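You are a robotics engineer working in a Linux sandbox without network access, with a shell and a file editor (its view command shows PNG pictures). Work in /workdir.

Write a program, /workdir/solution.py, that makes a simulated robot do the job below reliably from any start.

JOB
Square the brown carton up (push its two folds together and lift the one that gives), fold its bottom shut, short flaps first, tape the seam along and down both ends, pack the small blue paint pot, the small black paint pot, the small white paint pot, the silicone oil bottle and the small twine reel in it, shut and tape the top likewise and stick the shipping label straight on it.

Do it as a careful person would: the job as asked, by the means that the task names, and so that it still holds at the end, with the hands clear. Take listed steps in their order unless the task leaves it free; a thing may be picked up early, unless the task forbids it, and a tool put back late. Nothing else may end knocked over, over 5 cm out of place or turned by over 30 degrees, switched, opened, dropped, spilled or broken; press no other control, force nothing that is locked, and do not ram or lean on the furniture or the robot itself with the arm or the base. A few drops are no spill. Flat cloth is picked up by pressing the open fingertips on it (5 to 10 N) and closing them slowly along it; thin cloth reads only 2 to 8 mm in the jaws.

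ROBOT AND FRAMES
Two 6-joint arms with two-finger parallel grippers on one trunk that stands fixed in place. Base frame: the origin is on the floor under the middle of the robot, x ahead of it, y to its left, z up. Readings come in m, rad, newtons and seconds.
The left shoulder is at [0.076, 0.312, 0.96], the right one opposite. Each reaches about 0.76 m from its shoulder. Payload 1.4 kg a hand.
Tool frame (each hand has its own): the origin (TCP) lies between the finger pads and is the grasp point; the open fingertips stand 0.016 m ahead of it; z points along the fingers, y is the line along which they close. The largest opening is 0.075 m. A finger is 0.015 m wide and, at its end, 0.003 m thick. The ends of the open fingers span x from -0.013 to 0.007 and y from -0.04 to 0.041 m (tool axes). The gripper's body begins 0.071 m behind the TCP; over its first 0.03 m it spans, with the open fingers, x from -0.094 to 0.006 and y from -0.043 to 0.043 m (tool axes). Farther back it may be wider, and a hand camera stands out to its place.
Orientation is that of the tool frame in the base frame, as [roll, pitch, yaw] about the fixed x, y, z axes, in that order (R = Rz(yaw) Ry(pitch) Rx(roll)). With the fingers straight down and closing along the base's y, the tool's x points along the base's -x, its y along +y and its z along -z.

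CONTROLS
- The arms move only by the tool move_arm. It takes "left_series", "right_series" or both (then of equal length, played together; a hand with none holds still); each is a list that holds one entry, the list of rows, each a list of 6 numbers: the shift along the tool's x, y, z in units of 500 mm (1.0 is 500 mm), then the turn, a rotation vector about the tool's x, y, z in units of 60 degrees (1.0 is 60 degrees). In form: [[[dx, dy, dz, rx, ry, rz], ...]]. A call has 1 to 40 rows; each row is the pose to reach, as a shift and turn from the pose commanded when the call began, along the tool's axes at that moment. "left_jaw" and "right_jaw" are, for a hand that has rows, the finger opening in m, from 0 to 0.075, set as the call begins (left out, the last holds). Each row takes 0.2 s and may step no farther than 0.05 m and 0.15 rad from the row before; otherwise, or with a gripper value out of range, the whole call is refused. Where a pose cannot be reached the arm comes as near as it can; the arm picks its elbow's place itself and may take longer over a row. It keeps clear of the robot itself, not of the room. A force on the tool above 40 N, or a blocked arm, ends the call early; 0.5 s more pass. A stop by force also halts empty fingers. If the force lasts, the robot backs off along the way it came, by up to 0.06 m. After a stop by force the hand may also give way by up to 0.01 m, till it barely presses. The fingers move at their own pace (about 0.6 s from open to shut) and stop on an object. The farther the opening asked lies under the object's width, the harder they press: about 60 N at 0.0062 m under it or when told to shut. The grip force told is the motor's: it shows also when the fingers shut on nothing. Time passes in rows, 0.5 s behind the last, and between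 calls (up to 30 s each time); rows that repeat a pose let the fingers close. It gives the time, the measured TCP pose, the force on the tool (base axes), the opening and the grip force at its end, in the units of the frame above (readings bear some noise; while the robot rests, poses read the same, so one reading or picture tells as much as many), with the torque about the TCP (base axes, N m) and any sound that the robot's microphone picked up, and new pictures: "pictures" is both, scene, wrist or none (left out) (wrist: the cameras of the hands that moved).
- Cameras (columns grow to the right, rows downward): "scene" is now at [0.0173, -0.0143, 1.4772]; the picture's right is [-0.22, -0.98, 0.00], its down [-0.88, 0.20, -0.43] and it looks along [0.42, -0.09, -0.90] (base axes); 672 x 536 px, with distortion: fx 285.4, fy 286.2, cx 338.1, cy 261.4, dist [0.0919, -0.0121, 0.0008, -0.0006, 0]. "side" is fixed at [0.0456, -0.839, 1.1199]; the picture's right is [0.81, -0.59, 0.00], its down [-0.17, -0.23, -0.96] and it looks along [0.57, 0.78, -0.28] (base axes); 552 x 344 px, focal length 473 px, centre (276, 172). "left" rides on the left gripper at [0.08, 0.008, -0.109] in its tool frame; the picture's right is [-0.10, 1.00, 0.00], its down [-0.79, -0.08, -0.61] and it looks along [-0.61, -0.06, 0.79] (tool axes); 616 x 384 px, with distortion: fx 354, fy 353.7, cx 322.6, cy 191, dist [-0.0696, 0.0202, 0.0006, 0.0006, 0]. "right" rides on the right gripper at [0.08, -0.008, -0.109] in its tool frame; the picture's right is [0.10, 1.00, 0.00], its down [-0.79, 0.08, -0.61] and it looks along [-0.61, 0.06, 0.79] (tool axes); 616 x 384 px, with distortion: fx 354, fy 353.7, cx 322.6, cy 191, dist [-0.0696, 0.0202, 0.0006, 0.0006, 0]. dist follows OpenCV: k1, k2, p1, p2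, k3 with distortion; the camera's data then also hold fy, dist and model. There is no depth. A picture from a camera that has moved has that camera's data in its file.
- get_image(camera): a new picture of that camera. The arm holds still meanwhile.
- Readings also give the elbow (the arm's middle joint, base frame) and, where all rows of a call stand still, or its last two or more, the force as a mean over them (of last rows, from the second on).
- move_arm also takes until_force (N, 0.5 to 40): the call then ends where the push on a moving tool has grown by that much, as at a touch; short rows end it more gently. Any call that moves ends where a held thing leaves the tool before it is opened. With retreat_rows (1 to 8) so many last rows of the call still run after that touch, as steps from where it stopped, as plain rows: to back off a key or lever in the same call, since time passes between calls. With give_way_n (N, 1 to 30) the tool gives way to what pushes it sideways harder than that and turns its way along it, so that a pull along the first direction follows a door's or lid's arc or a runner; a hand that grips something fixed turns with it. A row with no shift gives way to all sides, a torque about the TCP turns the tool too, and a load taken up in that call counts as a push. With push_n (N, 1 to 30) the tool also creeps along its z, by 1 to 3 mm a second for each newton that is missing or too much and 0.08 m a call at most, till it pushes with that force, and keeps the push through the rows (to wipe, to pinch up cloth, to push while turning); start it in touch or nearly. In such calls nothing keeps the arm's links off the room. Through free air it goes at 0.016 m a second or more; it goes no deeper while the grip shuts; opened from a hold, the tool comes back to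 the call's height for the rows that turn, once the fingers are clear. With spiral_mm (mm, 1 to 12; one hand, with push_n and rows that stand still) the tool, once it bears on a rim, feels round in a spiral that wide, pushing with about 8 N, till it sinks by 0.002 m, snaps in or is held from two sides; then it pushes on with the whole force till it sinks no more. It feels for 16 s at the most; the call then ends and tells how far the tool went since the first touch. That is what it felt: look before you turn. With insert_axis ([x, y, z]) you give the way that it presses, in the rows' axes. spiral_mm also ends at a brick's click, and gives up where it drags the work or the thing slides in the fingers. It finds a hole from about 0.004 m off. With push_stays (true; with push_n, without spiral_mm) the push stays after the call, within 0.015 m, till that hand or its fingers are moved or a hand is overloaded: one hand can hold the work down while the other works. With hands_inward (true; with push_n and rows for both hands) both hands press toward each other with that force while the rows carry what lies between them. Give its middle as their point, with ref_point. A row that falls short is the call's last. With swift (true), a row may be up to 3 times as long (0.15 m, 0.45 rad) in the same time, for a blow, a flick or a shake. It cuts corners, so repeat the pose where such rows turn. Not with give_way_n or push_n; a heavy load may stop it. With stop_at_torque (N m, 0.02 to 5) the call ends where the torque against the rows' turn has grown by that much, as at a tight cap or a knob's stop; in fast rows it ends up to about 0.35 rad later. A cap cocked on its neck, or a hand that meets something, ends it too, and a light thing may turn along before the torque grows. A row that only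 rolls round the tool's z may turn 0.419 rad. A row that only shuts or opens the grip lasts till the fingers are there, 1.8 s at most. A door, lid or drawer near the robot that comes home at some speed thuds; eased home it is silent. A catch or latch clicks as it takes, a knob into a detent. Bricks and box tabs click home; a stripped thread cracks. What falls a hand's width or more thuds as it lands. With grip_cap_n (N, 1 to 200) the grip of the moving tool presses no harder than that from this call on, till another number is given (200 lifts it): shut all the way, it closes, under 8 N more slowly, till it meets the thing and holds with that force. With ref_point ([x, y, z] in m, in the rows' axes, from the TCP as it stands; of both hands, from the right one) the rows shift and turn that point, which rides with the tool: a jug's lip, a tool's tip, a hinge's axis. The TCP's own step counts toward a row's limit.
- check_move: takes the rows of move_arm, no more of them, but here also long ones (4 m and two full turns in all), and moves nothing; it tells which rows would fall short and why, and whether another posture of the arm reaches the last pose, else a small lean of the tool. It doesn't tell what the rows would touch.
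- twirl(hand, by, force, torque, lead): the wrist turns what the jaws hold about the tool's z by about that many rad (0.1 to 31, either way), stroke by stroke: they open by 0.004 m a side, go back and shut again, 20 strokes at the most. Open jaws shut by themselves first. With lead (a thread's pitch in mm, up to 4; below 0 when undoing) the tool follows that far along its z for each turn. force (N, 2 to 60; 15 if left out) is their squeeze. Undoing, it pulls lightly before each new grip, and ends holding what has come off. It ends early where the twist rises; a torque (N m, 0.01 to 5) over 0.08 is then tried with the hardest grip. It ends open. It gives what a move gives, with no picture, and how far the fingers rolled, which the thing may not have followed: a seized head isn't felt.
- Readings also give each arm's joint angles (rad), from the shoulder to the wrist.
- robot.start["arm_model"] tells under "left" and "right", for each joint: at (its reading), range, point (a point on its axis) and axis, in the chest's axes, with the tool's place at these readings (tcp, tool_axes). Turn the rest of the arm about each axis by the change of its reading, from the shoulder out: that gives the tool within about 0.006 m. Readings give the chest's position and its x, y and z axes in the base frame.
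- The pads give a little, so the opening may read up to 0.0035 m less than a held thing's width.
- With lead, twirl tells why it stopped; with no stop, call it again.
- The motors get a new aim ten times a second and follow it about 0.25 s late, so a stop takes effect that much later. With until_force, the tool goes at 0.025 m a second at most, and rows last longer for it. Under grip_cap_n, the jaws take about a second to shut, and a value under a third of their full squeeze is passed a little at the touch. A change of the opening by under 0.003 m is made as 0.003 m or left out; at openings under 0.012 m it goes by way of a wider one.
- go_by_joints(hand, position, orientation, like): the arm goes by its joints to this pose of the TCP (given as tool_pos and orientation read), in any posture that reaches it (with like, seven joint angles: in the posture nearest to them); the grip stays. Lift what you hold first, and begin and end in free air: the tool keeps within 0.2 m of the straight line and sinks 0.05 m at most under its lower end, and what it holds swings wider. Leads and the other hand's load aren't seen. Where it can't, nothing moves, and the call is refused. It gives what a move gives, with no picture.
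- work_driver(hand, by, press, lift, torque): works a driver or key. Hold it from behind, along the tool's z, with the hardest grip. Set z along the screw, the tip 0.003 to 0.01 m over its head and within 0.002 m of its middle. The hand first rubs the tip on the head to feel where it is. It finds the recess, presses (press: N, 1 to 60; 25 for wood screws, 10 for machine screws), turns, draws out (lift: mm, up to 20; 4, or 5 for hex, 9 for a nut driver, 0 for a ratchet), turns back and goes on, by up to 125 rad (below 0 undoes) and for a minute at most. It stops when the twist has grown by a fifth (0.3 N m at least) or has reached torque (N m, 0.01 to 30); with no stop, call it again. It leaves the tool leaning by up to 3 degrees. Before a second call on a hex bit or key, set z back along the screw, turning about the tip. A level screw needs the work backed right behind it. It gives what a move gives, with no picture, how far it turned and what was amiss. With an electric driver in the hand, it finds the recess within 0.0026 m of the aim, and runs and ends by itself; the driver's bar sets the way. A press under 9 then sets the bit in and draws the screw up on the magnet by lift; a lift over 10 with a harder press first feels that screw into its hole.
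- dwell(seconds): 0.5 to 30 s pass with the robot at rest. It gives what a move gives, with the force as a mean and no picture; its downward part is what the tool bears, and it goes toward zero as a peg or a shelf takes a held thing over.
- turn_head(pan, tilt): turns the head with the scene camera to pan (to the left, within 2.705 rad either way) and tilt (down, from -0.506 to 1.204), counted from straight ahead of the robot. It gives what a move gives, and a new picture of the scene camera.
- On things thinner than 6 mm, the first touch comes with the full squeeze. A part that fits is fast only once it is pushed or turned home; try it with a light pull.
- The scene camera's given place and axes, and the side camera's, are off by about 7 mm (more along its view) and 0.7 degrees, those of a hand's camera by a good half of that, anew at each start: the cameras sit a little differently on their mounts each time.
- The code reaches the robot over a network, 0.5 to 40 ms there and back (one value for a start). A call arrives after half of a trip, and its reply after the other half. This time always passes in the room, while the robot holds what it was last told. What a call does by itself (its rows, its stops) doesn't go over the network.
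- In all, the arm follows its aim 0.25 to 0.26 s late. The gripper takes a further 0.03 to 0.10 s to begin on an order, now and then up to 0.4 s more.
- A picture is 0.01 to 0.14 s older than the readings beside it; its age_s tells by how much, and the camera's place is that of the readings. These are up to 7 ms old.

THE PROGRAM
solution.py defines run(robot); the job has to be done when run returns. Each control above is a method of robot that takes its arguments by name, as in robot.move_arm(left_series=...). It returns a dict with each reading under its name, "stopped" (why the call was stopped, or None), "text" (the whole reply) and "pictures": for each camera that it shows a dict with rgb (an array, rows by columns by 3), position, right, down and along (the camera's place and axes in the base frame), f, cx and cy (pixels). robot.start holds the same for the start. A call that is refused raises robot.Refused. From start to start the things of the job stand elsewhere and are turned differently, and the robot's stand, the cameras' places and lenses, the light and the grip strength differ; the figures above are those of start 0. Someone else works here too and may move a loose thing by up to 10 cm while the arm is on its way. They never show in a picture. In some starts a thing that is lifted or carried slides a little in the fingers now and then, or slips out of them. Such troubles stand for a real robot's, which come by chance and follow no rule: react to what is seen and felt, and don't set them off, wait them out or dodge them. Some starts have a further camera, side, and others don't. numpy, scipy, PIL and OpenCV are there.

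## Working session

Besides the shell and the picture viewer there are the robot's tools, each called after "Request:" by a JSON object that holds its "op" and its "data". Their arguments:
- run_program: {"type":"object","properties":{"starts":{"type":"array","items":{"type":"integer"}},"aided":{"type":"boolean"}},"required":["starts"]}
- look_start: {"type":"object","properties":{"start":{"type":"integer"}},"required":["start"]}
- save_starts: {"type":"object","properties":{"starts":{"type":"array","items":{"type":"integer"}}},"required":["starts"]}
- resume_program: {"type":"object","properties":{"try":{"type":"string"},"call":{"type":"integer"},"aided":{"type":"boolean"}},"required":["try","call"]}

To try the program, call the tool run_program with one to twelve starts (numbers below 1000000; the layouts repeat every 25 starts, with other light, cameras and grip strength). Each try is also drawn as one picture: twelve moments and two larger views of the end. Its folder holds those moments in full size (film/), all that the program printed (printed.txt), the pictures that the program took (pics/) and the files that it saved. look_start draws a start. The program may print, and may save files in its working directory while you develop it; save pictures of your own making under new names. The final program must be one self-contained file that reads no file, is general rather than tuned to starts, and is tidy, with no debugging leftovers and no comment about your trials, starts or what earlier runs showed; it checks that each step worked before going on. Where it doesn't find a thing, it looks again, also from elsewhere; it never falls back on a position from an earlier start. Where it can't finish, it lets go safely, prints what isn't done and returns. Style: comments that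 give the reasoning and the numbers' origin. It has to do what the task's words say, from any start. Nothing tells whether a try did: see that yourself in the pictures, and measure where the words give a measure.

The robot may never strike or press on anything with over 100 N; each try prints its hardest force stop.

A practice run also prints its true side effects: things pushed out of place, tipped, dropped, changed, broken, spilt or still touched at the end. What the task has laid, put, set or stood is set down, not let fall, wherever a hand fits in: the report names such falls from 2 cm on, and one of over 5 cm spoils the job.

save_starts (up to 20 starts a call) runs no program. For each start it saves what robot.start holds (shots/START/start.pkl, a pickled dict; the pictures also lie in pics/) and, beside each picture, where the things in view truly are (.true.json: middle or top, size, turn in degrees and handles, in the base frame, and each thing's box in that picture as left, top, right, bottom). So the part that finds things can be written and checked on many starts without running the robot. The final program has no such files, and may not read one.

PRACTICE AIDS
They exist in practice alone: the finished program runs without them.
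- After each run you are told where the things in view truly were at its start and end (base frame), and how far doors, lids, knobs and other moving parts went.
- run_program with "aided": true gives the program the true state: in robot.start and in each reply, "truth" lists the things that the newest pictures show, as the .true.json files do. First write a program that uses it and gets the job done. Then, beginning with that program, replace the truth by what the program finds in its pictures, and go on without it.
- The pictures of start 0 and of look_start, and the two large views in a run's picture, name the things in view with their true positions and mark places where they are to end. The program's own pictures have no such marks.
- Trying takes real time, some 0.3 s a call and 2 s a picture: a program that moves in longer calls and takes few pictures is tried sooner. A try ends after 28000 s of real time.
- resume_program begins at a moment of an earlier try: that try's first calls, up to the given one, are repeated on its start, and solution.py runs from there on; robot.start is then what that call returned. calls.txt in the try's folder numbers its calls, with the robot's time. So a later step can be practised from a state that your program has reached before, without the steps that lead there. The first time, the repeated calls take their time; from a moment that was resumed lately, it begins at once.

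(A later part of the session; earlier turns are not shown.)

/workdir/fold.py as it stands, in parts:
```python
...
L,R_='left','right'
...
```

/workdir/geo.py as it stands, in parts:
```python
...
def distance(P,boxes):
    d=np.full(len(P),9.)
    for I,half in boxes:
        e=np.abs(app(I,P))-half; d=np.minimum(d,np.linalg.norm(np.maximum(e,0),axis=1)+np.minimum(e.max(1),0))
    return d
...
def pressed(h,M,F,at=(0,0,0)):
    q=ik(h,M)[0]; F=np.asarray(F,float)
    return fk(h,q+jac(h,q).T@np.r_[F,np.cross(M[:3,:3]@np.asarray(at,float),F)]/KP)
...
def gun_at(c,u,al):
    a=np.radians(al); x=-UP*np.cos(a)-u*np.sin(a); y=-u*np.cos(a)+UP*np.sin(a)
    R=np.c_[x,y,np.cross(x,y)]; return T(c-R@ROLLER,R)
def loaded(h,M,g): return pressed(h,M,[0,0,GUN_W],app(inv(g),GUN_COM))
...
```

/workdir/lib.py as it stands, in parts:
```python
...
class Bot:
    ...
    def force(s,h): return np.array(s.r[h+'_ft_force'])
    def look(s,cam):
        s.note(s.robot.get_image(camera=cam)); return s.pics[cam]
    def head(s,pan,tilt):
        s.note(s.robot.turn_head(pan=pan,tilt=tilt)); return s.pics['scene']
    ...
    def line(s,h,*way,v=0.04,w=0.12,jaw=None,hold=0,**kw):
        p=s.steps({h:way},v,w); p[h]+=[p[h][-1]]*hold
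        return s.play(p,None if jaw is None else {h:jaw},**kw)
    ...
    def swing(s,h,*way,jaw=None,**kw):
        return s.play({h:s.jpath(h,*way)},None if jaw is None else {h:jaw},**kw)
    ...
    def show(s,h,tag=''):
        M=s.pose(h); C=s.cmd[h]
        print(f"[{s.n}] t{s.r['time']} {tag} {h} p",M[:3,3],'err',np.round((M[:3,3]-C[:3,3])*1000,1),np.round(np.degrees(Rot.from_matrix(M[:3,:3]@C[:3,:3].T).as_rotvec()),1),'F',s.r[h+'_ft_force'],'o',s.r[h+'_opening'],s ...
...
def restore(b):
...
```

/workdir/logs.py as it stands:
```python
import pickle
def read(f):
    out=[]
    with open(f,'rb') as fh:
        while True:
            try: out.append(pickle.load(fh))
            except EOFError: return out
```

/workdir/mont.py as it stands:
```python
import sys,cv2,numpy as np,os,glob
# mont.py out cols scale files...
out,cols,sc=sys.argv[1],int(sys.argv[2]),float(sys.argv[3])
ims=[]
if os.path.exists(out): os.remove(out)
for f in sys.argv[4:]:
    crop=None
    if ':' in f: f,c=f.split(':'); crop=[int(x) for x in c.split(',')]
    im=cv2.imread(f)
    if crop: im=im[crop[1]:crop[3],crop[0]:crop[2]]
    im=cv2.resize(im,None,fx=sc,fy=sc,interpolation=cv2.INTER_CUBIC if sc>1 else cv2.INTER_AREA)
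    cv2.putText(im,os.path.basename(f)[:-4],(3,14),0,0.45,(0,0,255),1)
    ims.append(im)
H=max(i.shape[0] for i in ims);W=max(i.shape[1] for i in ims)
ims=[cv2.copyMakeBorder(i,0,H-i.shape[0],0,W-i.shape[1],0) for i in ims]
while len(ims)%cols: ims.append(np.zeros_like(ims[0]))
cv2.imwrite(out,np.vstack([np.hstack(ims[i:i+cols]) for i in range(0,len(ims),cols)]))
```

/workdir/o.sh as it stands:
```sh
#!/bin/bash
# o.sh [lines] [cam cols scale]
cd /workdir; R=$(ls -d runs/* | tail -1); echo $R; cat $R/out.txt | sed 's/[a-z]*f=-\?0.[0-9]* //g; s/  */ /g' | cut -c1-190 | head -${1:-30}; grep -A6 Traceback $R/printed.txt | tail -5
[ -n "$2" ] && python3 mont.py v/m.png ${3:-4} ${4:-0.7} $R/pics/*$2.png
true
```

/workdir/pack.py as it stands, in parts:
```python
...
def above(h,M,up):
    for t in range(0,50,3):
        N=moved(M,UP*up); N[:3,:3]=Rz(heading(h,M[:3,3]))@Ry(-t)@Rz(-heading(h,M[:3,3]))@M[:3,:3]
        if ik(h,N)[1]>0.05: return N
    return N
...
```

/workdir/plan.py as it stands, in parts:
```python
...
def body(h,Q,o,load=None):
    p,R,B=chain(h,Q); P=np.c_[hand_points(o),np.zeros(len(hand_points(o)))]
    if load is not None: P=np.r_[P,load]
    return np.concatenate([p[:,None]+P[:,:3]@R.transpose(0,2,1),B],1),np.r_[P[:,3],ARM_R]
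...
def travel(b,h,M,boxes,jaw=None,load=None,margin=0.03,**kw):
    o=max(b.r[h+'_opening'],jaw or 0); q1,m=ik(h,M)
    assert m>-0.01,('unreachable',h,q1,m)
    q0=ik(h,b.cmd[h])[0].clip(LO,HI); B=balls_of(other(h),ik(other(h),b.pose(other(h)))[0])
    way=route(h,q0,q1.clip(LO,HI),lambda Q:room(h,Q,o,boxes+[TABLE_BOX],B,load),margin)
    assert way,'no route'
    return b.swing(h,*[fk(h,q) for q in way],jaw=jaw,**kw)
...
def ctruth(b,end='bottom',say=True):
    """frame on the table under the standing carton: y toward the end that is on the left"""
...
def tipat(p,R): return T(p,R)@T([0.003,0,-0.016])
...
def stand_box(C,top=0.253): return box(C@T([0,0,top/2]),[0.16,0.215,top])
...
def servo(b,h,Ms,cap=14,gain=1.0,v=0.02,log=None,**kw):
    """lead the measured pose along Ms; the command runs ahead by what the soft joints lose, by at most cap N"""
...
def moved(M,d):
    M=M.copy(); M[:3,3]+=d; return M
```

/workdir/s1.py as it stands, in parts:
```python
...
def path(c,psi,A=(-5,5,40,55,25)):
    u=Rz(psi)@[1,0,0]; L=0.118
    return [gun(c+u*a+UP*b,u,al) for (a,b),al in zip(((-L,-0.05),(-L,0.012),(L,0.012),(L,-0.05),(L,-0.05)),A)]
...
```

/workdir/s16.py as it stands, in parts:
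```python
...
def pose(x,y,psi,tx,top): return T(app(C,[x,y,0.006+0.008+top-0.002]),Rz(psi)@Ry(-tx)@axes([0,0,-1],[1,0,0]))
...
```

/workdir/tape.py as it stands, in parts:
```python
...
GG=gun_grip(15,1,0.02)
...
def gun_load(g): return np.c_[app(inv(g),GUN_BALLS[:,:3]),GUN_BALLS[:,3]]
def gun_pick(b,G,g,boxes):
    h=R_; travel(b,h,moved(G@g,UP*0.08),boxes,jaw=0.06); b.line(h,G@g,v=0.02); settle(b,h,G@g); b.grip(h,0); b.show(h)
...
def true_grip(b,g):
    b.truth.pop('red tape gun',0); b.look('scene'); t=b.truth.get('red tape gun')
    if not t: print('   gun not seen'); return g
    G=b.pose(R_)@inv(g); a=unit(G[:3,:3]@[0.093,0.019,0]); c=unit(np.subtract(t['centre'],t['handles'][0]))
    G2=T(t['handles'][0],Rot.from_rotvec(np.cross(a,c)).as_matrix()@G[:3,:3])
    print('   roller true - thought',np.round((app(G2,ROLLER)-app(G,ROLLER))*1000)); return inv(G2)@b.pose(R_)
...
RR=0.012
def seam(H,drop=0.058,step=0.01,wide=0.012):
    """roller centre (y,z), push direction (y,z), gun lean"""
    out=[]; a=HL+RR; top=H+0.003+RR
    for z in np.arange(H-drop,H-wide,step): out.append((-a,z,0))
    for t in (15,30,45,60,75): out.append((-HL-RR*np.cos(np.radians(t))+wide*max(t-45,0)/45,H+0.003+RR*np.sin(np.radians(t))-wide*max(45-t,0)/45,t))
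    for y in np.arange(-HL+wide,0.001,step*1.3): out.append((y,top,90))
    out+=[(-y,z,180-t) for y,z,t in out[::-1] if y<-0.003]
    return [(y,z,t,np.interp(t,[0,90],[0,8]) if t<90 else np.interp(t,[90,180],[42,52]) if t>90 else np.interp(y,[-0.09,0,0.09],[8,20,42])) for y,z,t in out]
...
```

```bash
cd /workdir; python3 - <<'E'
import logs
from plan import *
np.set_printoptions(precision=3,suppress=True)
L=logs.read('runs/051_start15/log.pkl')
for e in L[10:20]:
    r=e['r']; print(r['time'],r['left_tool_pos'],r['left_ft_force'],'|',r['right_tool_pos'],r['right_ft_force'],r['right_wrist_torque'],(e['cmd']['right'][:3,3]-r['right_tool_pos']).round(3))
E
grep -n "" runs/051_start15/calls.txt | sed -n '752,757p'
```

```text
724.0 [0.4593, -0.1613, 0.8728] [-1.2, 0.9, 11.6] | [0.4946, -0.3925, 1.0023] [0.7, -0.1, -2.9] [0.11, 0.0, 0.01] [ 0.011 -0.002  0.028]
724.7 [0.4594, -0.1613, 0.8728] [-1.0, 1.1, 10.5] | [0.4922, -0.3888, 0.995] [0.0, -1.2, -2.4] [0.1, -0.02, 0.04] [ 0.011 -0.002  0.03 ]
726.3 [0.4593, -0.1614, 0.8728] [-0.9, 0.5, 10.5] | [0.4912, -0.3789, 0.9929] [1.4, -5.7, -3.1] [-0.95, -0.11, 0.09] [0.    0.034 0.01 ]
727.4 [0.4594, -0.1614, 0.8728] [-0.8, 0.7, 10.9] | [0.4879, -0.348, 0.9871] [2.0, -4.6, -4.2] [-0.94, -0.18, 0.04] [-0.001  0.032  0.016]
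728.3 [0.4594, -0.1614, 0.8728] [-1.0, 0.6, 9.5] | [0.4865, -0.3412, 0.9898] [1.3, -3.9, -3.0] [-0.51, 0.02, 0.05] [0.005 0.018 0.028]
729.2 [0.4594, -0.1614, 0.8728] [-1.3, 0.1, 10.7] | [0.4824, -0.3408, 0.9969] [-0.5, -1.4, -6.4] [-0.31, -0.1, 0.06] [0.01  0.011 0.037]
730.1 [0.4594, -0.1614, 0.8727] [-1.6, 1.1, 11.0] | [0.4866, -0.3418, 1.0123] [-0.3, -1.0, -4.8] [-0.01, -0.1, 0.01] [0.011 0.004 0.042]
731.0 [0.4595, -0.1614, 0.8727] [-0.6, 0.5, 10.4] | [0.4882, -0.3451, 1.0259] [-1.2, -0.3, -5.1] [0.11, -0.08, 0.03] [ 0.01  -0.002  0.043]
732.0 [0.4595, -0.1614, 0.8727] [-0.8, 0.6, 10.8] | [0.4876, -0.3512, 1.036] [0.4, 0.7, -5.5] [0.07, -0.09, 0.0] [ 0.01  -0.002  0.044]
732.9 [0.4595, -0.1615, 0.8727] [-1.1, 0.1, 11.3] | [0.482, -0.3432, 1.0286] [0.1, 0.2, -5.2] [0.1, -0.06, 0.03] [ 0.01  -0.001  0.042]
752:752 727.4 s move_arm
753:753 728.3 s move_arm
754:754 729.2 s move_arm
755:755 730.1 s move_arm
756:756 731.0 s move_arm
757:757 732.0 s move_arm
```

```bash
cd /workdir; for r in 042 043; do sed 's/[bflr]b=[0-9.]* //g; s/[lr]w=[0-9.]*//g; s/  */ /g' runs/${r}_start15/out.txt | cut -c1-110 | head -14; done; python3 - <<'E'
import logs
L=logs.read('runs/043_start15/log.pkl')
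for e in L[:8]:
    r=e['r']; print(r['time'],r['left_tool_pos'],r['left_ft_force'],'|',r['right_tool_pos'],r['right_ft_force'])
E
```

```text
restored from /workdir/runs/041_start15/log.pkl
 roller true - thought [-30. 12. 5.]
 r off [-1. 1. 0.] F [2.0, -0.4, -2.9]
 roller (-0.13, 0.122, 0) [ -0. -130. 122.] al 0 F [2.0, -0.4, -2.9] 
 roller true - thought [-0. 1. 1.]
 r off [ 2. -4. 1.] F [1.8, -1.8, -3.2]
 roller (-0.108, 0.122, 0) [ 2. -116. 123.] al 1 F [1.8, -1.8, -3.2] 
 C [ 0.423 -0.196 0.916] 20 
 r off [ 1. -0. 4.] F [0.3, -2.0, -5.6]
 roller (-0.11, 0.16699999999999998, 0) [ 2. -115. 171.] al 1 F [0.3, -2.0, -5.6] 
 C [ 0.423 -0.196 0.916] 20 
 r off [-3. 2. 6.] F [1.2, 0.0, -1.4]
 roller (-0.09, 0.189, 8) [ -1. -81. 195.] al 6 F [1.2, 0.0, -1.4] 
 C [ 0.423 -0.196 0.916] 20 
restored from /workdir/runs/041_start15/log.pkl
 roller true - thought [-30. 12. 5.]
 r off [-0. -1. -1.] F [0.0, -0.2, -2.6]
 roller (3, np.float64(3.8)) [ -2. -117. 114.] al 0 F [1.1, -1.0, -5.4] 
 C [ 0.423 -0.196 0.916] 20 
 roller (5, np.float64(8.1)) [ 2. -114. 132.] al 1 F [1.4, -1.8, -5.5] 
 C [ 0.423 -0.196 0.916] 20 
 roller (7, np.float64(7.4)) [ -4. -103. 140.] al -1 F [2.9, -7.8, -5.1] 
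 C [ 0.423 -0.196 0.916] 20 
 roller (9, np.float64(5.0)) [ -4. -96. 152.] al -1 F [2.0, -9.3, -6.2] 
 C [ 0.421 -0.194 0.916] 19 
[]
281.1 [0.4048, -0.1459, 0.9506] [-1.2, 2.2, 12.4] | [0.4882, -0.3456, 1.0616] [0.0, -0.8, -3.6]
281.8 [0.4048, -0.1459, 0.9506] [-1.3, 2.1, 12.7] | [0.4868, -0.3404, 1.0606] [0.0, -0.2, -2.6]
282.7 [0.4048, -0.1459, 0.9506] [-3.5, 2.0, 13.3] | [0.4857, -0.3357, 1.0592] [1.6, -1.4, -2.7]
283.4 [0.4048, -0.1459, 0.9506] [-2.3, 2.4, 12.3] | [0.4841, -0.3318, 1.0677] [1.9, -1.4, -3.3]
284.1 [0.4048, -0.1459, 0.9506] [-1.5, 2.3, 12.4] | [0.484, -0.3321, 1.0694] [1.1, -1.0, -5.4]
285.1 [0.4048, -0.1459, 0.9506] [-2.0, 2.5, 12.4] | [0.484, -0.331, 1.0708] [0.3, -3.3, -5.3]
286.0 [0.4048, -0.1459, 0.9506] [-1.3, 3.2, 13.2] | [0.4856, -0.328, 1.0776] [0.5, -5.1, -5.6]
287.1 [0.4048, -0.1459, 0.9506] [-1.8, 1.6, 11.9] | [0.4854, -0.3258, 1.0879] [1.4, -1.8, -5.5]
```

```bash
cd /workdir; cat > solution.py <<'E'
import sys; sys.path.insert(0,'/workdir')
from pack import *
def run(robot):
    sys.stdout=open('out.txt','w',buffering=1)
    b=Bot(robot); restore(b); H=0.101; end='top'; h=L
    def rep():
        C=ctruth(b,end,False); print(b.pose(L)[:3,3],b.r['left_ft_force'],C[:3,3])
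    rep(); M=b.cmd[L]
    for d in ((0,-0.015,0),(0,-0.03,0),(0,-0.045,0),(0,0,0),(0,0.03,0),(0,0.06,0),(0,0.02,0),(0.03,0,0),(0.06,0,0),(0,0,0)):
        b.line(L,moved(M,d),v=0.01); rep()
    b.look('left'); b.look('side')
E
```

```text
(no output)
```

Request:
{"op": "resume_program", "data": {"try": "runs/050_start15", "call": 732, "aided": true}}

```text
start 15: the program ran to its end; ended at 714 s after 23 calls; force stops 0; side effects: none; picture: runs/052_start15/film.png
truly, at the start (base frame, m): brown carton middle [0.475, -0.122, 0.742], turned -90.0 degrees; small blue paint pot middle [0.383, 0.095, 0.776], turned 95.0 degrees; brown carton inside top [0.43, -0.122, 0.821], turned -90.0 degrees; small black paint pot middle [0.366, 0.171, 0.776], turned 103.0 degrees; small white paint pot middle [0.349, 0.247, 0.776], turned 111.0 degrees; silicone oil bottle middle [0.454, 0.144, 0.783], turned 103.0 degrees; small twine reel middle [0.434, 0.232, 0.772], turned -77.0 degrees; shipping label middle [0.589, 0.14, 0.815], turned -90.0 degrees; brown carton left bottom flap middle [0.389, -0.094, 0.748], turned to 0.0 degrees (shut 90.0, open 0.0); brown carton front bottom flap middle [0.385, -0.122, 0.742], turned to 0.0 degrees (shut 90.0, open 0.0); brown carton left wall middle [0.475, -0.094, 0.748], turned to 2.0 degrees (shut 90.0, open 0.0); brown carton back bottom flap middle [0.385, -0.277, 0.751], turned to 0.0 degrees (shut 90.0, open 0.0); brown carton right bottom flap middle [0.389, -0.305, 0.744], turned to -0.0 degrees (shut 90.0, open 0.0); brown carton back wall middle [0.475, -0.277, 0.751], turned to 178.0 degrees (shut 90.0, open 0.0); brown carton right wall middle [0.475, -0.305, 0.744], turned to 2.0 degrees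 (shut 90.0, open 0.0); brown carton left top flap middle [0.561, -0.094, 0.748], turned to 0.0 degrees (shut 90.0, open 0.0)
truly, at the end (base frame, m): brown carton middle [0.576, -0.26, 0.792], turned -98.0 degrees; shipping label middle [0.589, 0.14, 0.815], turned -90.0 degrees; brown carton left wall middle [0.512, -0.146, 0.793], turned to 87.5 degrees (shut 90.0, open 0.0); brown carton left bottom flap middle [0.508, -0.186, 0.746], turned to 89.7 degrees (shut 90.0, open 0.0); brown carton left top flap middle [0.508, -0.185, 0.831], turned to 102.7 degrees (shut 90.0, open 0.0); brown carton back wall middle [0.418, -0.244, 0.793], turned to 92.5 degrees (shut 90.0, open 0.0); brown carton back bottom flap middle [0.457, -0.25, 0.742], turned to 89.6 degrees (shut 90.0, open 0.0); brown carton back top flap middle [0.449, -0.249, 0.868], turned to 51.6 degrees (shut 90.0, open 0.0); brown carton front bottom flap middle [0.537, -0.255, 0.742], turned to 89.6 degrees (shut 90.0, open 0.0); brown carton front top flap middle [0.545, -0.256, 0.867], turned to 52.6 degrees (shut 90.0, open 0.0); brown carton right top flap middle [0.486, -0.319, 0.84], turned to 88.8 degrees (shut 90.0, open 0.0); red tape gun middle [0.428, -0.556, 0.769], turned 24.0 degrees; brown carton right wall middle [0.482, -0.358, 0.793], turned to 87.5 degrees (shut 90.0, open 0.0); order board middle [0.407, 0.18, 0.743], turned 102.0 degrees; label feeder middle [0.615, 0.14, 0.777], turned -90.0 degrees; carton leaflet middle [0.855, -0.21, 0.873], turned -90.0 degrees
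truly, parts that move: brown carton left bottom flap turns from 90 (shut) to 0 (open) degrees: 0 at the start, 0 to 89.7 on the way, 89.7 at the end; brown carton front bottom flap turns from 90 (shut) to 0 (open) degrees: 0 at the start, 0 to 89.6 on the way, 89.6 at the end; brown carton left wall turns from 90 (shut) to 0 (open) degrees: 2 at the start, 2 to 87.5 on the way, 87.5 at the end; brown carton back bottom flap turns from 90 (shut) to 0 (open) degrees: 0 at the start, 0 to 89.6 on the way, 89.6 at the end; brown carton right bottom flap turns from 90 (shut) to 0 (open) degrees: -0 at the start, -0 to -0 on the way, -0 at the end; brown carton back wall turns from 90 (shut) to 0 (open) degrees: 178 at the start, 92.5 to 178 on the way, 92.5 at the end; brown carton right wall turns from 90 (shut) to 0 (open) degrees: 2 at the start, 2 to 87.5 on the way, 87.5 at the end; brown carton left top flap turns from 90 (shut) to 0 (open) degrees: 0 at the start, 0 to 102.8 on the way, 102.7 at the end
```

```bash
cd /workdir; ./o.sh 20
```

```text
runs/052_start15
restored from /workdir/runs/050_start15/log.pkl
[ 0.459 -0.161 0.873] [-1.5, 2.9, 10.4] [ 0.463 -0.222 0.74 ]
[ 0.461 -0.175 0.873] [-1.2, 1.3, 9.6] [ 0.463 -0.222 0.74 ]
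[ 0.459 -0.189 0.873] [-2.3, 2.4, 8.9] [ 0.463 -0.222 0.74 ]
[ 0.457 -0.203 0.874] [-1.2, 2.0, 9.3] [ 0.463 -0.222 0.74 ]
[ 0.462 -0.165 0.873] [0.3, -1.1, 11.2] [ 0.463 -0.222 0.74 ]
[ 0.465 -0.137 0.872] [1.0, -1.0, 12.1] [ 0.463 -0.222 0.74 ]
[ 0.429 -0.07 0.801] [-0.5, 0.5, -0.4] [ 0.463 -0.222 0.74 ]
[ 0.426 -0.097 0.791] [-2.1, 2.7, 1.4] [ 0.463 -0.222 0.74 ]
[ 0.452 -0.117 0.791] [-4.4, 4.4, 1.2] [ 0.48 -0.246 0.74 ]
[ 0.486 -0.118 0.792] [-0.7, 0.4, 0.2] [ 0.497 -0.253 0.74 ]
[ 0.425 -0.116 0.776] [1.7, -0.8, -0.7] [ 0.497 -0.253 0.74 ]
```

```bash
cd /workdir; python3 - <<'E'
import logs
L=logs.read('runs/043_start15/log.pkl')
for e in L[8:16]:
    r=e['r']; print(r['time'],r['left_tool_pos'],r['left_ft_force'],'|',r['right_tool_pos'],r['right_ft_force'],r['right_wrist_torque'])
E
sed -n '746,751p' runs/051_start15/calls.txt; sed 's/[bflr]b=[0-9.]* //g; s/[lr]w=[0-9.]*//g; s/  */ /g' runs/043_start15/out.txt | cut -c1-110 | tail -n +12;  tail -n +5 runs/043_start15/solution.py; python3 crop.py 2>&1 | tail -1; cat crop.py
```

```text
288.1 [0.4049, -0.1459, 0.9506] [-0.5, 2.9, 13.1] | [0.4849, -0.3259, 1.0879] [1.1, -3.8, -4.2] [-0.97, -0.35, 0.13]
289.2 [0.4049, -0.1458, 0.9506] [-2.0, 2.7, 14.2] | [0.4831, -0.3239, 1.0882] [2.1, -6.8, -5.8] [-1.49, -0.54, 0.12]
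290.1 [0.4049, -0.1457, 0.9506] [-1.2, 3.5, 13.9] | [0.4813, -0.3203, 1.0945] [2.9, -7.8, -5.1] [-1.47, -0.51, 0.18]
291.2 [0.405, -0.1457, 0.9506] [-2.2, 2.3, 11.8] | [0.481, -0.3183, 1.1001] [2.2, -4.7, -5.2] [-0.98, -0.3, 0.11]
292.0 [0.405, -0.1457, 0.9506] [-1.7, 3.7, 13.2] | [0.4808, -0.3192, 1.1027] [1.1, -5.7, -4.2] [-1.2, -0.43, 0.12]
293.1 [0.4042, -0.1445, 0.9502] [-2.4, 4.1, 13.8] | [0.4791, -0.3168, 1.1064] [2.0, -9.3, -6.2] [-1.88, -0.64, -0.02]
746 722.5 s get_image
747 722.5 s get_image
748 722.5 s get_image
749 724.0 s move_arm
750 724.7 s move_arm
751 726.3 s move_arm
[]
    b=Bot(robot); restore(b); H=0.177; h='right'
    C=T([0.422,-0.196,0.74],Rz(20)); g=true_grip(b,GG); at=app(inv(g),ROLLER)
    u=C[:3,1]; A=lambda y,z,al:gun_at(app(C,[0,y,z]),u,al)@g
    def go(n,F,*ps):
        for p in ps: f=lean_on(b,h,A(*p),n,F,at,GUN_W,sink=0.02)
        roller(b,C,g,(F,round(f,1))); 
    servo(b,h,[A(-0.135,H-0.07,0),A(-0.125,H-0.07,0)]); 
    for F,z in ((3,0.07),(5,0.058),(7,0.046),(9,0.034)):
        go(u,F,(-0.118,H-z,0),(-0.118,H-z+0.006,0),(-0.118,H-z+0.012,0)); C=ctruth(b); b.look('side')
    print([(n,v) for n,v in b.truth.items() if 'tape' in n and 'gun' not in n])
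ValueError: not enough values to unpack (expected 5, got 0)
import cv2,glob,sys,numpy as np
# crop.py n x0 y0 x1 y1 scale [cols] [cam]
R=sorted(glob.glob('runs/*'))[-1]; n,x0,y0,x1,y1=map(int,sys.argv[1:6]); s=float(sys.argv[6]); cols=int(sys.argv[7]) if len(sys.argv)>7 else n
F=sorted(glob.glob(R+'/pics/*%s.png'%(sys.argv[8] if len(sys.argv)>8 else 'side')))[-n:]
I=[cv2.resize(cv2.imread(f)[y0:y1,x0:x1],None,fx=s,fy=s,interpolation=cv2.INTER_CUBIC) for f in F]
while len(I)%cols: I.append(I[0]*0)
cv2.imwrite('v/m.png',np.vstack([np.hstack(I[i:i+cols]) for i in range(0,len(I),cols)]))
print(open(R+'/calls.txt').read().split('\n')[-2][:30])
```

```bash
cd /workdir; cat > solution.py <<'E'
import sys; sys.path.insert(0,'/workdir')
from pack import *
def run(robot):
    sys.stdout=open('out.txt','w',buffering=1)
    b=Bot(robot); restore(b); H=0.101; end='top'; h=R_
    for t,r,o in ((0,-90,0),(0,-90,0.03),(15,0,0),(30,0,0),(30,-90,0),(55,-90,0)):
        C=ctruth(b,end,False); R=aim(0,t,r); M=tipat(app(C,[-0.04,-0.065,H+0.003]),R)
        travel(b,h,above(h,M,0.04),[stand_box(C,H)],jaw=o,margin=0.012); servo(b,h,[moved(M,UP*0.015),M]); N=pressed(h,b.pose(h),-UP*10,[0,0,0.016]); b.line(h,N,v=0.01); p0=b.pose(h)[:3,3]; s=''
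        for d in (0.02,-0.03,0):
            b.line(h,moved(N,[0,d,0]),v=0.008,hold=2); s+=f" | {np.round((b.pose(h)[:3,3]-p0)*1000)[1]} {b.r['right_ft_force'][1:]} c{(ctruth(b,end,False)[1,3]-C[1,3])*1000:.0f}"
        print(t,r,o,s); b.line(h,b.pose(h),above(h,M,0.04))
E
```

```text
(no output)
```

Request:
{"op": "resume_program", "data": {"try": "runs/050_start15", "call": 732, "aided": true}}

```text
start 15: the program ran to its end; ended at 774 s after 72 calls; force stops 0; side effects: pk carton back top is still touched; pk carton front top is still touched; picture: runs/053_start15/film.png
truly, at the start (base frame, m): brown carton middle [0.475, -0.122, 0.742], turned -90.0 degrees; small blue paint pot middle [0.383, 0.095, 0.776], turned 95.0 degrees; brown carton inside top [0.43, -0.122, 0.821], turned -90.0 degrees; small black paint pot middle [0.366, 0.171, 0.776], turned 103.0 degrees; small white paint pot middle [0.349, 0.247, 0.776], turned 111.0 degrees; silicone oil bottle middle [0.454, 0.144, 0.783], turned 103.0 degrees; small twine reel middle [0.434, 0.232, 0.772], turned -77.0 degrees; shipping label middle [0.589, 0.14, 0.815], turned -90.0 degrees; brown carton left bottom flap middle [0.389, -0.094, 0.748], turned to 0.0 degrees (shut 90.0, open 0.0); brown carton front bottom flap middle [0.385, -0.122, 0.742], turned to 0.0 degrees (shut 90.0, open 0.0); brown carton left wall middle [0.475, -0.094, 0.748], turned to 2.0 degrees (shut 90.0, open 0.0); brown carton back bottom flap middle [0.385, -0.277, 0.751], turned to 0.0 degrees (shut 90.0, open 0.0); brown carton right bottom flap middle [0.389, -0.305, 0.744], turned to -0.0 degrees (shut 90.0, open 0.0); brown carton back wall middle [0.475, -0.277, 0.751], turned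 to 178.0 degrees (shut 90.0, open 0.0); brown carton right wall middle [0.475, -0.305, 0.744], turned to 2.0 degrees (shut 90.0, open 0.0); brown carton left top flap middle [0.561, -0.094, 0.748], turned to 0.0 degrees (shut 90.0, open 0.0)
truly, at the end (base frame, m): brown carton middle [0.541, -0.211, 0.792], turned -85.0 degrees; small blue paint pot middle [0.511, -0.298, 0.777], turned 54.0 degrees; small black paint pot middle [0.427, -0.309, 0.777], turned 65.0 degrees; silicone oil bottle middle [0.469, -0.273, 0.784], turned 67.0 degrees; shipping label middle [0.589, 0.14, 0.815], turned -90.0 degrees; brown carton left top flap middle [0.458, -0.153, 0.831], turned to 102.5 degrees (shut 90.0, open 0.0); brown carton left wall middle [0.453, -0.115, 0.792], turned to 87.5 degrees (shut 90.0, open 0.0); brown carton front top flap middle [0.502, -0.214, 0.843], turned to 90.3 degrees (shut 90.0, open 0.0); brown carton right top flap middle [0.467, -0.289, 0.839], turned to 90.0 degrees (shut 90.0, open 0.0); brown carton back top flap middle [0.423, -0.228, 0.844], turned to 88.9 degrees (shut 90.0, open 0.0); brown carton right wall middle [0.472, -0.328, 0.792], turned to 87.5 degrees (shut 90.0, open 0.0); brown carton back wall middle [0.384, -0.232, 0.792], turned to 92.5 degrees (shut 90.0, open 0.0); red tape gun middle [0.428, -0.556, 0.769], turned 24.0 degrees; label feeder middle [0.615, 0.14, 0.777], turned -90.0 degrees; order board middle [0.407, 0.18, 0.743], turned 102.0 degrees; carton leaflet middle [0.855, -0.21, 0.873], turned -90.0 degrees
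truly, parts that move: brown carton left bottom flap turns from 90 (shut) to 0 (open) degrees: 0 at the start, 0 to 0 on the way, 0 at the end; brown carton front bottom flap turns from 90 (shut) to 0 (open) degrees: 0 at the start, 0 to 0 on the way, 0 at the end; brown carton left wall turns from 90 (shut) to 0 (open) degrees: 2 at the start, 2 to 87.5 on the way, 87.5 at the end; brown carton back bottom flap turns from 90 (shut) to 0 (open) degrees: 0 at the start, 0 to 0 on the way, 0 at the end; brown carton right bottom flap turns from 90 (shut) to 0 (open) degrees: -0 at the start, -0 to -0 on the way, -0 at the end; brown carton back wall turns from 90 (shut) to 0 (open) degrees: 178 at the start, 92.5 to 178 on the way, 92.5 at the end; brown carton right wall turns from 90 (shut) to 0 (open) degrees: 2 at the start, 2 to 87.5 on the way, 87.5 at the end; brown carton left top flap turns from 90 (shut) to 0 (open) degrees: 0 at the start, 0 to 102.6 on the way, 102.5 at the end
```

```bash
cd /workdir; ./o.sh 30 | grep -v ' off '
```

```text
runs/053_start15
restored from /workdir/runs/050_start15/log.pkl
0 -90 0 | 7.0 [-2.7, 4.2] c0 | -1.0 [7.2, 10.8] c0 | 4.0 [-0.5, 5.4] c0
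0 -90 0.03 | 7.0 [-2.8, 4.1] c0 | 0.0 [7.2, 11.2] c0 | 5.0 [-0.1, 6.9] c0
15 0 0 | 4.0 [-4.5, 4.8] c0 | -7.0 [4.0, 5.3] c0 | -3.0 [-1.4, 7.3] c0
30 0 0 | 5.0 [-3.2, 5.9] c0 | -6.0 [3.8, 6.6] c0 | -2.0 [0.1, 6.7] c0
30 -90 0 | 7.0 [-3.9, 6.1] c0 | -9.0 [5.0, 7.4] c0 | -4.0 [-1.3, 5.1] c0
55 -90 0 | 9.0 [-3.1, 7.4] c0 | -21.0 [2.7, 7.3] c0 | -11.0 [-2.5, 8.0] c0
```

```bash
cd /workdir; cat >> tape.py <<'E'
FRIC=np.array([0.4,1.1,0.7,0.07,0.06,0.07])
def torque(h,q,F,at): 
    return jac(h,q).T@np.r_[F,np.cross(fk(h,q)[:3,:3]@at,F)]
class Lean:
    def __init__(s,b,h,g): s.b=b; s.h=h; s.g=g; s.bias=np.zeros(3); s.off=np.zeros(3); s.q=ik(h,b.pose(h))[0]; s.fr=np.zeros(6)
    def step(s,G,n,F,follow=0.02):
        b,h,g=s.b,s.h,s.g; at=app(inv(g),ROLLER); goal=app(G,ROLLER)
        s.off=s.off-n*(n@s.off)+n*np.clip(n@s.off,-0.03,follow); s.bias-=n*(n@s.bias)
        q=ik(h,moved(G,s.off)@g)[0]; k=np.clip(np.abs(q-s.q)/0.01,0,1); s.fr+=k*(np.sign(q-s.q)*FRIC-s.fr); s.q=q
        tau=torque(h,q,n*F+s.bias,at)+torque(h,q,UP*GUN_W,app(inv(g),GUN_COM))+s.fr
        b.line(h,fk(h,np.clip(q+tau/KP,LO+0.005,HI-0.005)),v=0.012)
        e=app(b.pose(h),at)-goal-s.off; s.off+=n*(n@e); s.bias=np.clip(s.bias-80*(e-n*(n@e)),-5,5); return e
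def tape_run(ln,C,path,F):
    u=C[:3,1]; b=ln.b
    for y,z,t,al in path:
        n=u*np.cos(np.radians(t))-UP*np.sin(np.radians(t))
        ln.step(gun_at(app(C,[0,y,z]),u,al),n,F); p=app(inv(C),app(b.pose(R_)@inv(ln.g),ROLLER))-[0,y,z]
        print(f'({t:.0f} {-n@(b.force(R_)+UP*GUN_W):.1f}',*np.round(p*1000).astype(int),end=') ')
    print()
E
cat > solution.py <<'E'
import sys; sys.path.insert(0,'/workdir')
from pack import *
def run(robot):
    sys.stdout=open('out.txt','w',buffering=1)
    b=Bot(robot); restore(b); H=0.101; end='top'; h=R_
    C=T([0.463,-0.222,0.74],Rz(5)); boxes=[stand_box(C,H)]
    M=T(app(C,[0,0.075,H+0.003]),C[:3,:3]@aim(-68,37))@T(-HEEL); print(ik(L,M)[1])
    b.line(L,b.pose(L)); servo(b,L,[moved(M,UP*0.01),M]); M=b.pose(L); b.line(L,pressed(L,M,-UP*11,HEEL),v=0.01); b.show(L)
    G=T([0.351,-0.611,0.769],Rz(24))
    gun_pick(b,G,GG,boxes); b.line(h,loaded(h,moved(G@GG,UP*0.12),GG),v=0.02); b.head(-0.5,1.0)
    C=ctruth(b,end); u=C[:3,1]; A=lambda y,z,al,g:gun_at(app(C,[0,y,z]),u,al)@g
    travel(b,h,loaded(h,A(-0.16,H+0.01,0,GG),GG),boxes,load=gun_load(GG),margin=0.02); servo(b,h,[A(-0.16,H+0.01,0,GG)]*2,cap=12); g=true_grip(b,GG)
    P=seam(H,0.07); servo(b,h,[A(-0.125,H-0.07,0,g)]*2,cap=12); ln=Lean(b,h,g)
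    for F,p in ((2,P[:1]+P[:2]),(3,P[2:4]),(4.5,P[4:6]),(5,P[6:11]),(6,P[11:18])):
        tape_run(ln,C,p,F); ctruth(b,end); b.look('side')
    M=b.pose(L); b.line(L,M,moved(M,[0,0.05,0.04]),v=0.02); b.swing(L,T([0.42,0.28,0.97],aim(-50,45))); C=ctruth(b,end); b.look('side')
    tape_run(ln,C,P[18:-11],6); ctruth(b,end); b.look('side'); true_grip(b,g)
    pickle.dump((ln.g,ln.bias,ln.off,ln.q,ln.fr),open('/workdir/ln.pkl','wb'))
E
```

```text
(no output)
```

Request:
{"op": "resume_program", "data": {"try": "runs/050_start15", "call": 732, "aided": true}}

```text
start 15: the program ran to its end; ended at 758 s after 61 calls; force stops 0; side effects: pk goods was pushed out of place; pk gun is still touched; picture: runs/054_start15/film.png
truly, at the start (base frame, m): brown carton middle [0.475, -0.122, 0.742], turned -90.0 degrees; small blue paint pot middle [0.383, 0.095, 0.776], turned 95.0 degrees; brown carton inside top [0.43, -0.122, 0.821], turned -90.0 degrees; small black paint pot middle [0.366, 0.171, 0.776], turned 103.0 degrees; small white paint pot middle [0.349, 0.247, 0.776], turned 111.0 degrees; silicone oil bottle middle [0.454, 0.144, 0.783], turned 103.0 degrees; small twine reel middle [0.434, 0.232, 0.772], turned -77.0 degrees; shipping label middle [0.589, 0.14, 0.815], turned -90.0 degrees; brown carton left bottom flap middle [0.389, -0.094, 0.748], turned to 0.0 degrees (shut 90.0, open 0.0); brown carton front bottom flap middle [0.385, -0.122, 0.742], turned to 0.0 degrees (shut 90.0, open 0.0); brown carton left wall middle [0.475, -0.094, 0.748], turned to 2.0 degrees (shut 90.0, open 0.0); brown carton back bottom flap middle [0.385, -0.277, 0.751], turned to 0.0 degrees (shut 90.0, open 0.0); brown carton right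 bottom flap middle [0.389, -0.305, 0.744], turned to -0.0 degrees (shut 90.0, open 0.0); brown carton back wall middle [0.475, -0.277, 0.751], turned to 178.0 degrees (shut 90.0, open 0.0); brown carton right wall middle [0.475, -0.305, 0.744], turned to 2.0 degrees (shut 90.0, open 0.0); brown carton left top flap middle [0.561, -0.094, 0.748], turned to 0.0 degrees (shut 90.0, open 0.0)
truly, at the end (base frame, m): brown carton middle [0.529, 0.193, 0.793], turned -84.0 degrees; small blue paint pot middle [0.5, 0.106, 0.777], turned 57.0 degrees; small black paint pot middle [0.415, 0.094, 0.777], turned 68.0 degrees; silicone oil bottle middle [0.459, 0.116, 0.784], turned 43.0 degrees; shipping label middle [0.6, 0.167, 0.815], turned -132.0 degrees; red tape gun middle [0.474, 0.086, 0.955], turned -87.0 degrees; brown carton left top flap middle [0.445, 0.251, 0.831], turned to 102.4 degrees (shut 90.0, open 0.0); brown carton front top flap middle [0.49, 0.189, 0.843], turned to 89.9 degrees (shut 90.0, open 0.0); brown carton back top flap middle [0.411, 0.176, 0.844], turned to 89.5 degrees (shut 90.0, open 0.0); brown carton right top flap middle [0.456, 0.115, 0.84], turned to 89.7 degrees (shut 90.0, open 0.0); brown carton left wall middle [0.44, 0.289, 0.793], turned to 87.6 degrees (shut 90.0, open 0.0); brown carton back wall middle [0.372, 0.172, 0.793], turned to 92.4 degrees (shut 90.0, open 0.0); brown carton right wall middle [0.461, 0.076, 0.793], turned to 87.6 degrees (shut 90.0, open 0.0); order board middle [0.383, 0.392, 0.743], turned 98.0 degrees; label feeder middle [0.615, 0.14, 0.777], turned -90.0 degrees; yellow towel middle [0.685, 0.336, 0.762], its own corners [[0.629, 0.38, 0.741], [0.591, 0.296, 0.768], [0.617, 0.269, 0.741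], [0.825, 0.274, 0.743]], 28% lying open
truly, parts that move: brown carton left bottom flap turns from 90 (shut) to 0 (open) degrees: 0 at the start, 0 to 0 on the way, 0 at the end; brown carton front bottom flap turns from 90 (shut) to 0 (open) degrees: 0 at the start, 0 to 0 on the way, 0 at the end; brown carton left wall turns from 90 (shut) to 0 (open) degrees: 2 at the start, 2 to 87.6 on the way, 87.6 at the end; brown carton back bottom flap turns from 90 (shut) to 0 (open) degrees: 0 at the start, 0 to 0 on the way, 0 at the end; brown carton right bottom flap turns from 90 (shut) to 0 (open) degrees: -0 at the start, -0 to -0 on the way, -0 at the end; brown carton back wall turns from 90 (shut) to 0 (open) degrees: 178 at the start, 92.4 to 178 on the way, 92.4 at the end; brown carton right wall turns from 90 (shut) to 0 (open) degrees: 2 at the start, 2 to 87.6 on the way, 87.6 at the end; brown carton left top flap turns from 90 (shut) to 0 (open) degrees: 0 at the start, 0 to 102.6 on the way, 102.4 at the end
```

```bash
cd /workdir; R=$(ls -d runs/* | tail -1); cat $R/out.txt | sed 's/[bflr]b=[0-9.]* //g; s/[lr]w=[0-9.]*//g'; python3 crop.py 7 150 110 400 320 1.2 4
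```

```text
restored from /workdir/runs/050_start15/log.pkl
0.2894424444213034
   l off [ 4. -5. 21.] F [-0.3, 0.0, 6.5]
[4] t706.5  left p [ 0.456 -0.147  0.875] err [ 31.5 -39.5  67. ] [-11.2  -9.1  -0.7] F [1.4, -3.2, 7.8] o 0.0448 0.1 
[8] t714.4  right p [ 0.369 -0.6    0.767] err [2.4 1.5 7. ] [-0.  -1.3 -0.3] F [0.7, 0.9, 2.3] o 0.0218 50.7 
   C [ 0.462 -0.222  0.839] 5 bt=87.9 ft=90.0 lt=102.6 rt=89.7  
   r off [-0.  1.  1.] F [0.1, -0.8, -4.7]
   roller true - thought [-24.  21.   6.]
   r off [0. 1. 0.] F [-0.9, 0.8, -2.7]
(0 3.6 0 1 0) (0 3.6 0 1 0) (0 1.4 -1 1 -1) 
   C [ 0.462 -0.221  0.839] 5 bt=88.0 ft=90.0 lt=102.5 rt=89.7  
(0 3.3 2 3 0) (0 2.6 1 2 0) 
   C [ 0.463 -0.221  0.839] 5 bt=88.1 ft=90.0 lt=102.5 rt=89.7  
(0 6.1 0 5 -1) (0 6.0 0 6 1) 
   C [ 0.463 -0.221  0.839] 5 bt=88.3 ft=90.0 lt=102.5 rt=89.7  
(15 6.1 -8 7 -8) (30 4.5 -9 7 -11) (45 2.4 -8 6 -13) (60 3.5 0 4 -6) (75 1.3 -3 -2 -6) 
   C [ 0.46  -0.218  0.839] 4 bt=88.6 ft=90.3 lt=102.5 rt=90.0  
(90 1.7 -6 -8 -9) (90 2.8 -4 -16 -10) (90 3.9 -6 -22 -10) (90 3.1 -5 -33 -12) (90 3.0 -9 -35 -13) (90 2.4 -12 -38 -16) (90 2.6 -16 -45 -17) 
   C [ 0.447 -0.198  0.839] -4 bt=89.6 ft=90.3 lt=102.5 rt=90.0  
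  SHORT left row 2 (row 2: the arm would meet the other arm; short by 0.02 m and 0.052 rad)
   C [ 0.467 -0.061  0.839] -2 bt=89.6 ft=89.9 lt=102.5 rt=89.7  
(90 0.2 -13 -39 -40) (90 -0.5 -11 -52 -35) (90 -0.8 14 81 -34) (90 -1.6 9 29 -43) (90 -1.3 5 8 -45) (90 -1.1 8 18 -47) (90 -0.9 9 12 -45)   SHORT right row 2 (row 2: the arm is stretched; short by 0.004 m and 0.0 rad)
(90 1.2 10 2 -42) 
   C [0.451 0.182 0.839] 6 bt=89.5 ft=89.9 lt=102.4 rt=89.7  
   roller true - thought [-2. -2.  2.]
793 757.9 s get_image
```

View /workdir/v/m.png

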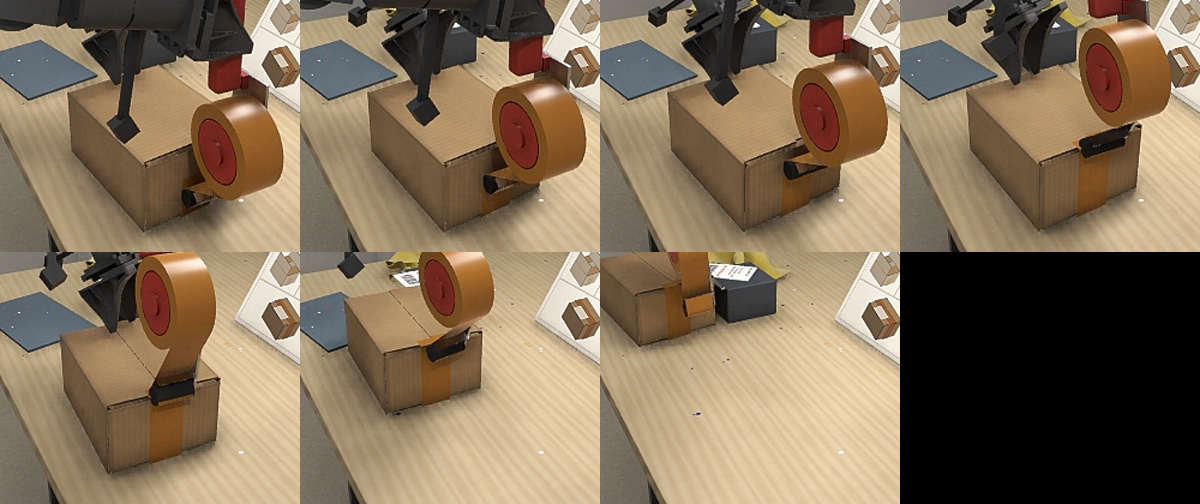

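```bash
cd /workdir; cat s13.py | head -24; cat >> tape.py <<'E'
class Roll:
    """roller in the seam's plane: (y,z) in the carton's frame"""
    def __init__(s,b,C,g): s.b=b; s.C=C; s.g=g; s.at=app(inv(g),ROLLER); s.bias=np.zeros(3); s.q=ik(R_,b.pose(R_))[0]; s.fr=np.zeros(6); s.p=s.where()
    def where(s): return app(inv(s.C),app(s.b.pose(R_),s.at))
    def step(s,t,ds,F,al):
        b=s.b; c,k=np.cos(np.radians(t)),np.sin(np.radians(t)); n=np.array([0,c,-k]); along=np.array([0,k,c]); R=s.C[:3,:3]
        goal=s.p*[0,1,1]+along*ds; s.bias-=n*(n@s.bias)
        q=ik(R_,gun_at(app(s.C,goal),R[:,1],al)@s.g)[0]; s.fr+=np.clip(np.abs(q-s.q)/0.008,0,1)*(np.sign(q-s.q)*FRIC-s.fr); s.q=q
        tau=torque(R_,q,R@(n*F+s.bias),s.at)+torque(R_,q,UP*GUN_W,app(inv(s.g),GUN_COM))+s.fr
        b.line(R_,fk(R_,np.clip(q+tau/KP,LO+0.005,HI-0.005)),v=0.008)
        s.p=s.where(); e=s.p-goal; s.bias=np.clip(s.bias-150*(e-n*(n@e)),-6,6)
        print(f'({t:.0f} {-(R@n)@(b.force(R_)+UP*GUN_W):.1f}',*np.round(s.p*1000).astype(int),end=') ')
    def corner(s,t0,F0,F1,al):
        n=np.array([0,np.cos(np.radians(t0)),-np.sin(np.radians(t0))]); base=n@s.p; t=0
        for i in range(22):
            s.step(t0+max(t-10,0),0.004,np.interp(t,[0,90],[F0,F1]),al); d=n@s.p-base; base=min(base,n@s.p)
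            if d>RR+0.002: print(); return
            t=np.degrees(np.arccos(1-np.clip(d-0.001,0,RR)/RR))
        raise RuntimeError('corner')
def under(b,C,H,g):
    QR=iks(R_,[gun_at(app(C,[0,y,z]),C[:3,1],al)@g for y,z,al in ((0.08,H+0.015,42),(0.118,H+0.01,50),(0.118,H-0.06,50),(0.135,H-0.06,25))])[0]
    B,rb=body(R_,QR,0.022,gun_load(g)); B=B.reshape(-1,3); rb=np.tile(rb,4); res=[]
    for y,hd,t,r in itertools.product((-0.07,-0.04,-0.01),range(-55,1,11),(60,70,80),(-90,-45,45,90,112)):
        M=tipat(app(C,[-0.055,y,H+0.004]),aim(hd,t,r)); q,m=ik(L,M)
        if m<0.05 or ik(L,pressed(L,M,-UP*10))[1]<0.02: continue
        A,ra=body(L,q,0); k=(cdist(A[0],B)-ra[:,None]-rb).min(); c=distance(app(M,DENSE[DENSE[:,2]<-0.03]),[stand_box(C,H)]).min()
        res.append((min(k,0.05)+min(c,0.005)*3+min(m,0.2)/20,k,c,y,hd,t,r,M))
    best=max(res,key=lambda x:x[0]); print('  under',np.round(best[1:7],3)); return best[-1]
E
cat > solution.py <<'E'
import sys; sys.path.insert(0,'/workdir')
from pack import *
def run(robot):
    sys.stdout=open('out.txt','w',buffering=1)
    b=Bot(robot); restore(b); H=0.101; end='top'; h=R_
    C=T([0.462,-0.222,0.74],Rz(5)); u=C[:3,1]; g=true_grip(b,GG); A=lambda y,z,al:gun_at(app(C,[0,y,z]),u,al)@g
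    servo(b,h,[A(-0.125,H-0.055,0)]*2,cap=12); r=Roll(b,C,g)
    for i in range(3): r.step(0,0,4,0)
    while r.p[2]<H-0.022: r.step(0,0.01,4,0)
    print(); r.corner(0,4,6,0); ctruth(b,end); b.look('side')
    for al in (2,4,6): r.step(90,0.012,6,al)
    print(); ctruth(b,end); b.look('side')
    M=b.pose(L); b.line(L,M,moved(M,[0,0.07,0.015]),v=0.02); b.swing(L,T([0.36,0.25,0.9],aim(-30,45))); b.look('side')
    while r.p[1]<0.08: r.step(90,0.015,6,np.interp(r.p[1],[-0.07,0.075],[8,44]))
    print(); C2=ctruth(b,end); b.look('side'); true_grip(b,g)
    M=under(b,C2,H,g); gun=[box(b.pose(h)@inv(g)@T([0.1,0.01,0]),[0.3,0.14,0.06])]
    travel(b,L,moved(M,UP*0.025),[stand_box(C2,H)]+gun,jaw=0,margin=0.015); servo(b,L,[M]); b.line(L,pressed(L,b.pose(L),-UP*12,[0,0,0.016]),v=0.012); b.show(L); b.look('side')
    r.corner(90,6,4,48); ctruth(b,end); b.look('side')
    while r.p[2]>H-0.05: r.step(180,0.01,3.5,50)
    print(); ctruth(b,end); b.look('side')
    for al in (42,34,26): r.step(180,0,1,al)
    p=r.p; b.line(h,loaded(h,A(p[1]+0.04,p[2]+0.02,22),g),loaded(h,A(p[1]+0.05,H+0.05,22),g)); ctruth(b,end); b.look('side'); b.look('right')
    b.line(L,b.pose(L),moved(b.pose(L),[-0.03,0.03,0.02]))
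E
sed -n '748,756p' runs/054_start15/calls.txt
```

```text
from tape import *
from scipy.spatial import cKDTree
import sys
OPT=list(itertools.product((-0.06,0.06),(-0.065,-0.03,0.01,0.05),range(-120,11,15),(55,68,78),(-115,-90,-45,0,45,90,115)))
def phase3(C,H,beta):
    g=gun_grip(beta,1,0.04); u=C[:3,1]
    Ms=[gun_at(app(C,[0,yy,z]),u,al)@g for yy,z,al in ((-0.14,H-0.06,0),(-0.118,H+0.015,3),(0.0,H+0.015,20),(0.118,H+0.015,42),(0.12,H-0.06,46),(0.135,H-0.06,25))]
    Q,m=iks('right',Ms); m=m.min()
    if m<0.1 or room('right',Q,0.022,[TABLE_BOX]).min()<0.02: return m,-1,None
    A,ra=body('right',Q[2:],0.022,gun_load(g))
    P=np.array([tipat(app(C,[x,y,H+0.003]),aim(hd,t,r)) for x,y,hd,t,r in OPT]); q,k=iks('left',P); ok=np.where(k>0.12)[0]
    if not len(ok): return m,-1,None
    B,rb=body('left',q[ok],0); F=B.reshape(-1,3); c=np.full(len(F),9.)
    for r in np.unique(ra): c=np.minimum(c,cKDTree(A[:,ra==r].reshape(-1,3)).query(F,distance_upper_bound=0.2)[0]-r)
    c=(c.reshape(B.shape[:2])-rb).min(1)
    top=B[:,:,2].min(1); card=distance(F,[stand_box(C,H)]).reshape(B.shape[:2])[:,np.r_[hand_points(0)[:,2]<-0.015,[True]*10]].min(1)
    c=np.where((room('left',q[ok],0,[TABLE_BOX])>0.008)&(card>0.006),c,-1); i=c.argmax()
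    return m,c[i],OPT[ok[i]]
def rest(C,H):
    cre=max(min(iks('right',sum(crease_poses(C,H,s,f,-0.033+(f-10)*0.001),[]))[1].min() for s in ('left','right')) for f in (10,20))
    near=max(iks('left',long_poses(C,H,'near',C[:3,:3]@aim(-88,t,-90),-0.03))[1].min() for t in (48,58))
    p1=max(iks('left',[T(app(C,[0,0.06,H+z]),C[:3,:3]@aim(-90,t))@T(-HEEL) for z in (0,0.08)])[1].min() for t in (45,55))
    return min(cre,near,p1),'cnp'[np.argmin([cre,near,p1])]
if __name__=='__main__':
748 726.5 s move_arm
749 727.2 s move_arm
750 728.1 s move_arm
751 728.8 s move_arm
752 729.7 s move_arm
753 729.7 s get_image
754 729.7 s get_image
755 730.4 s move_arm
756 731.2 s move_arm
```

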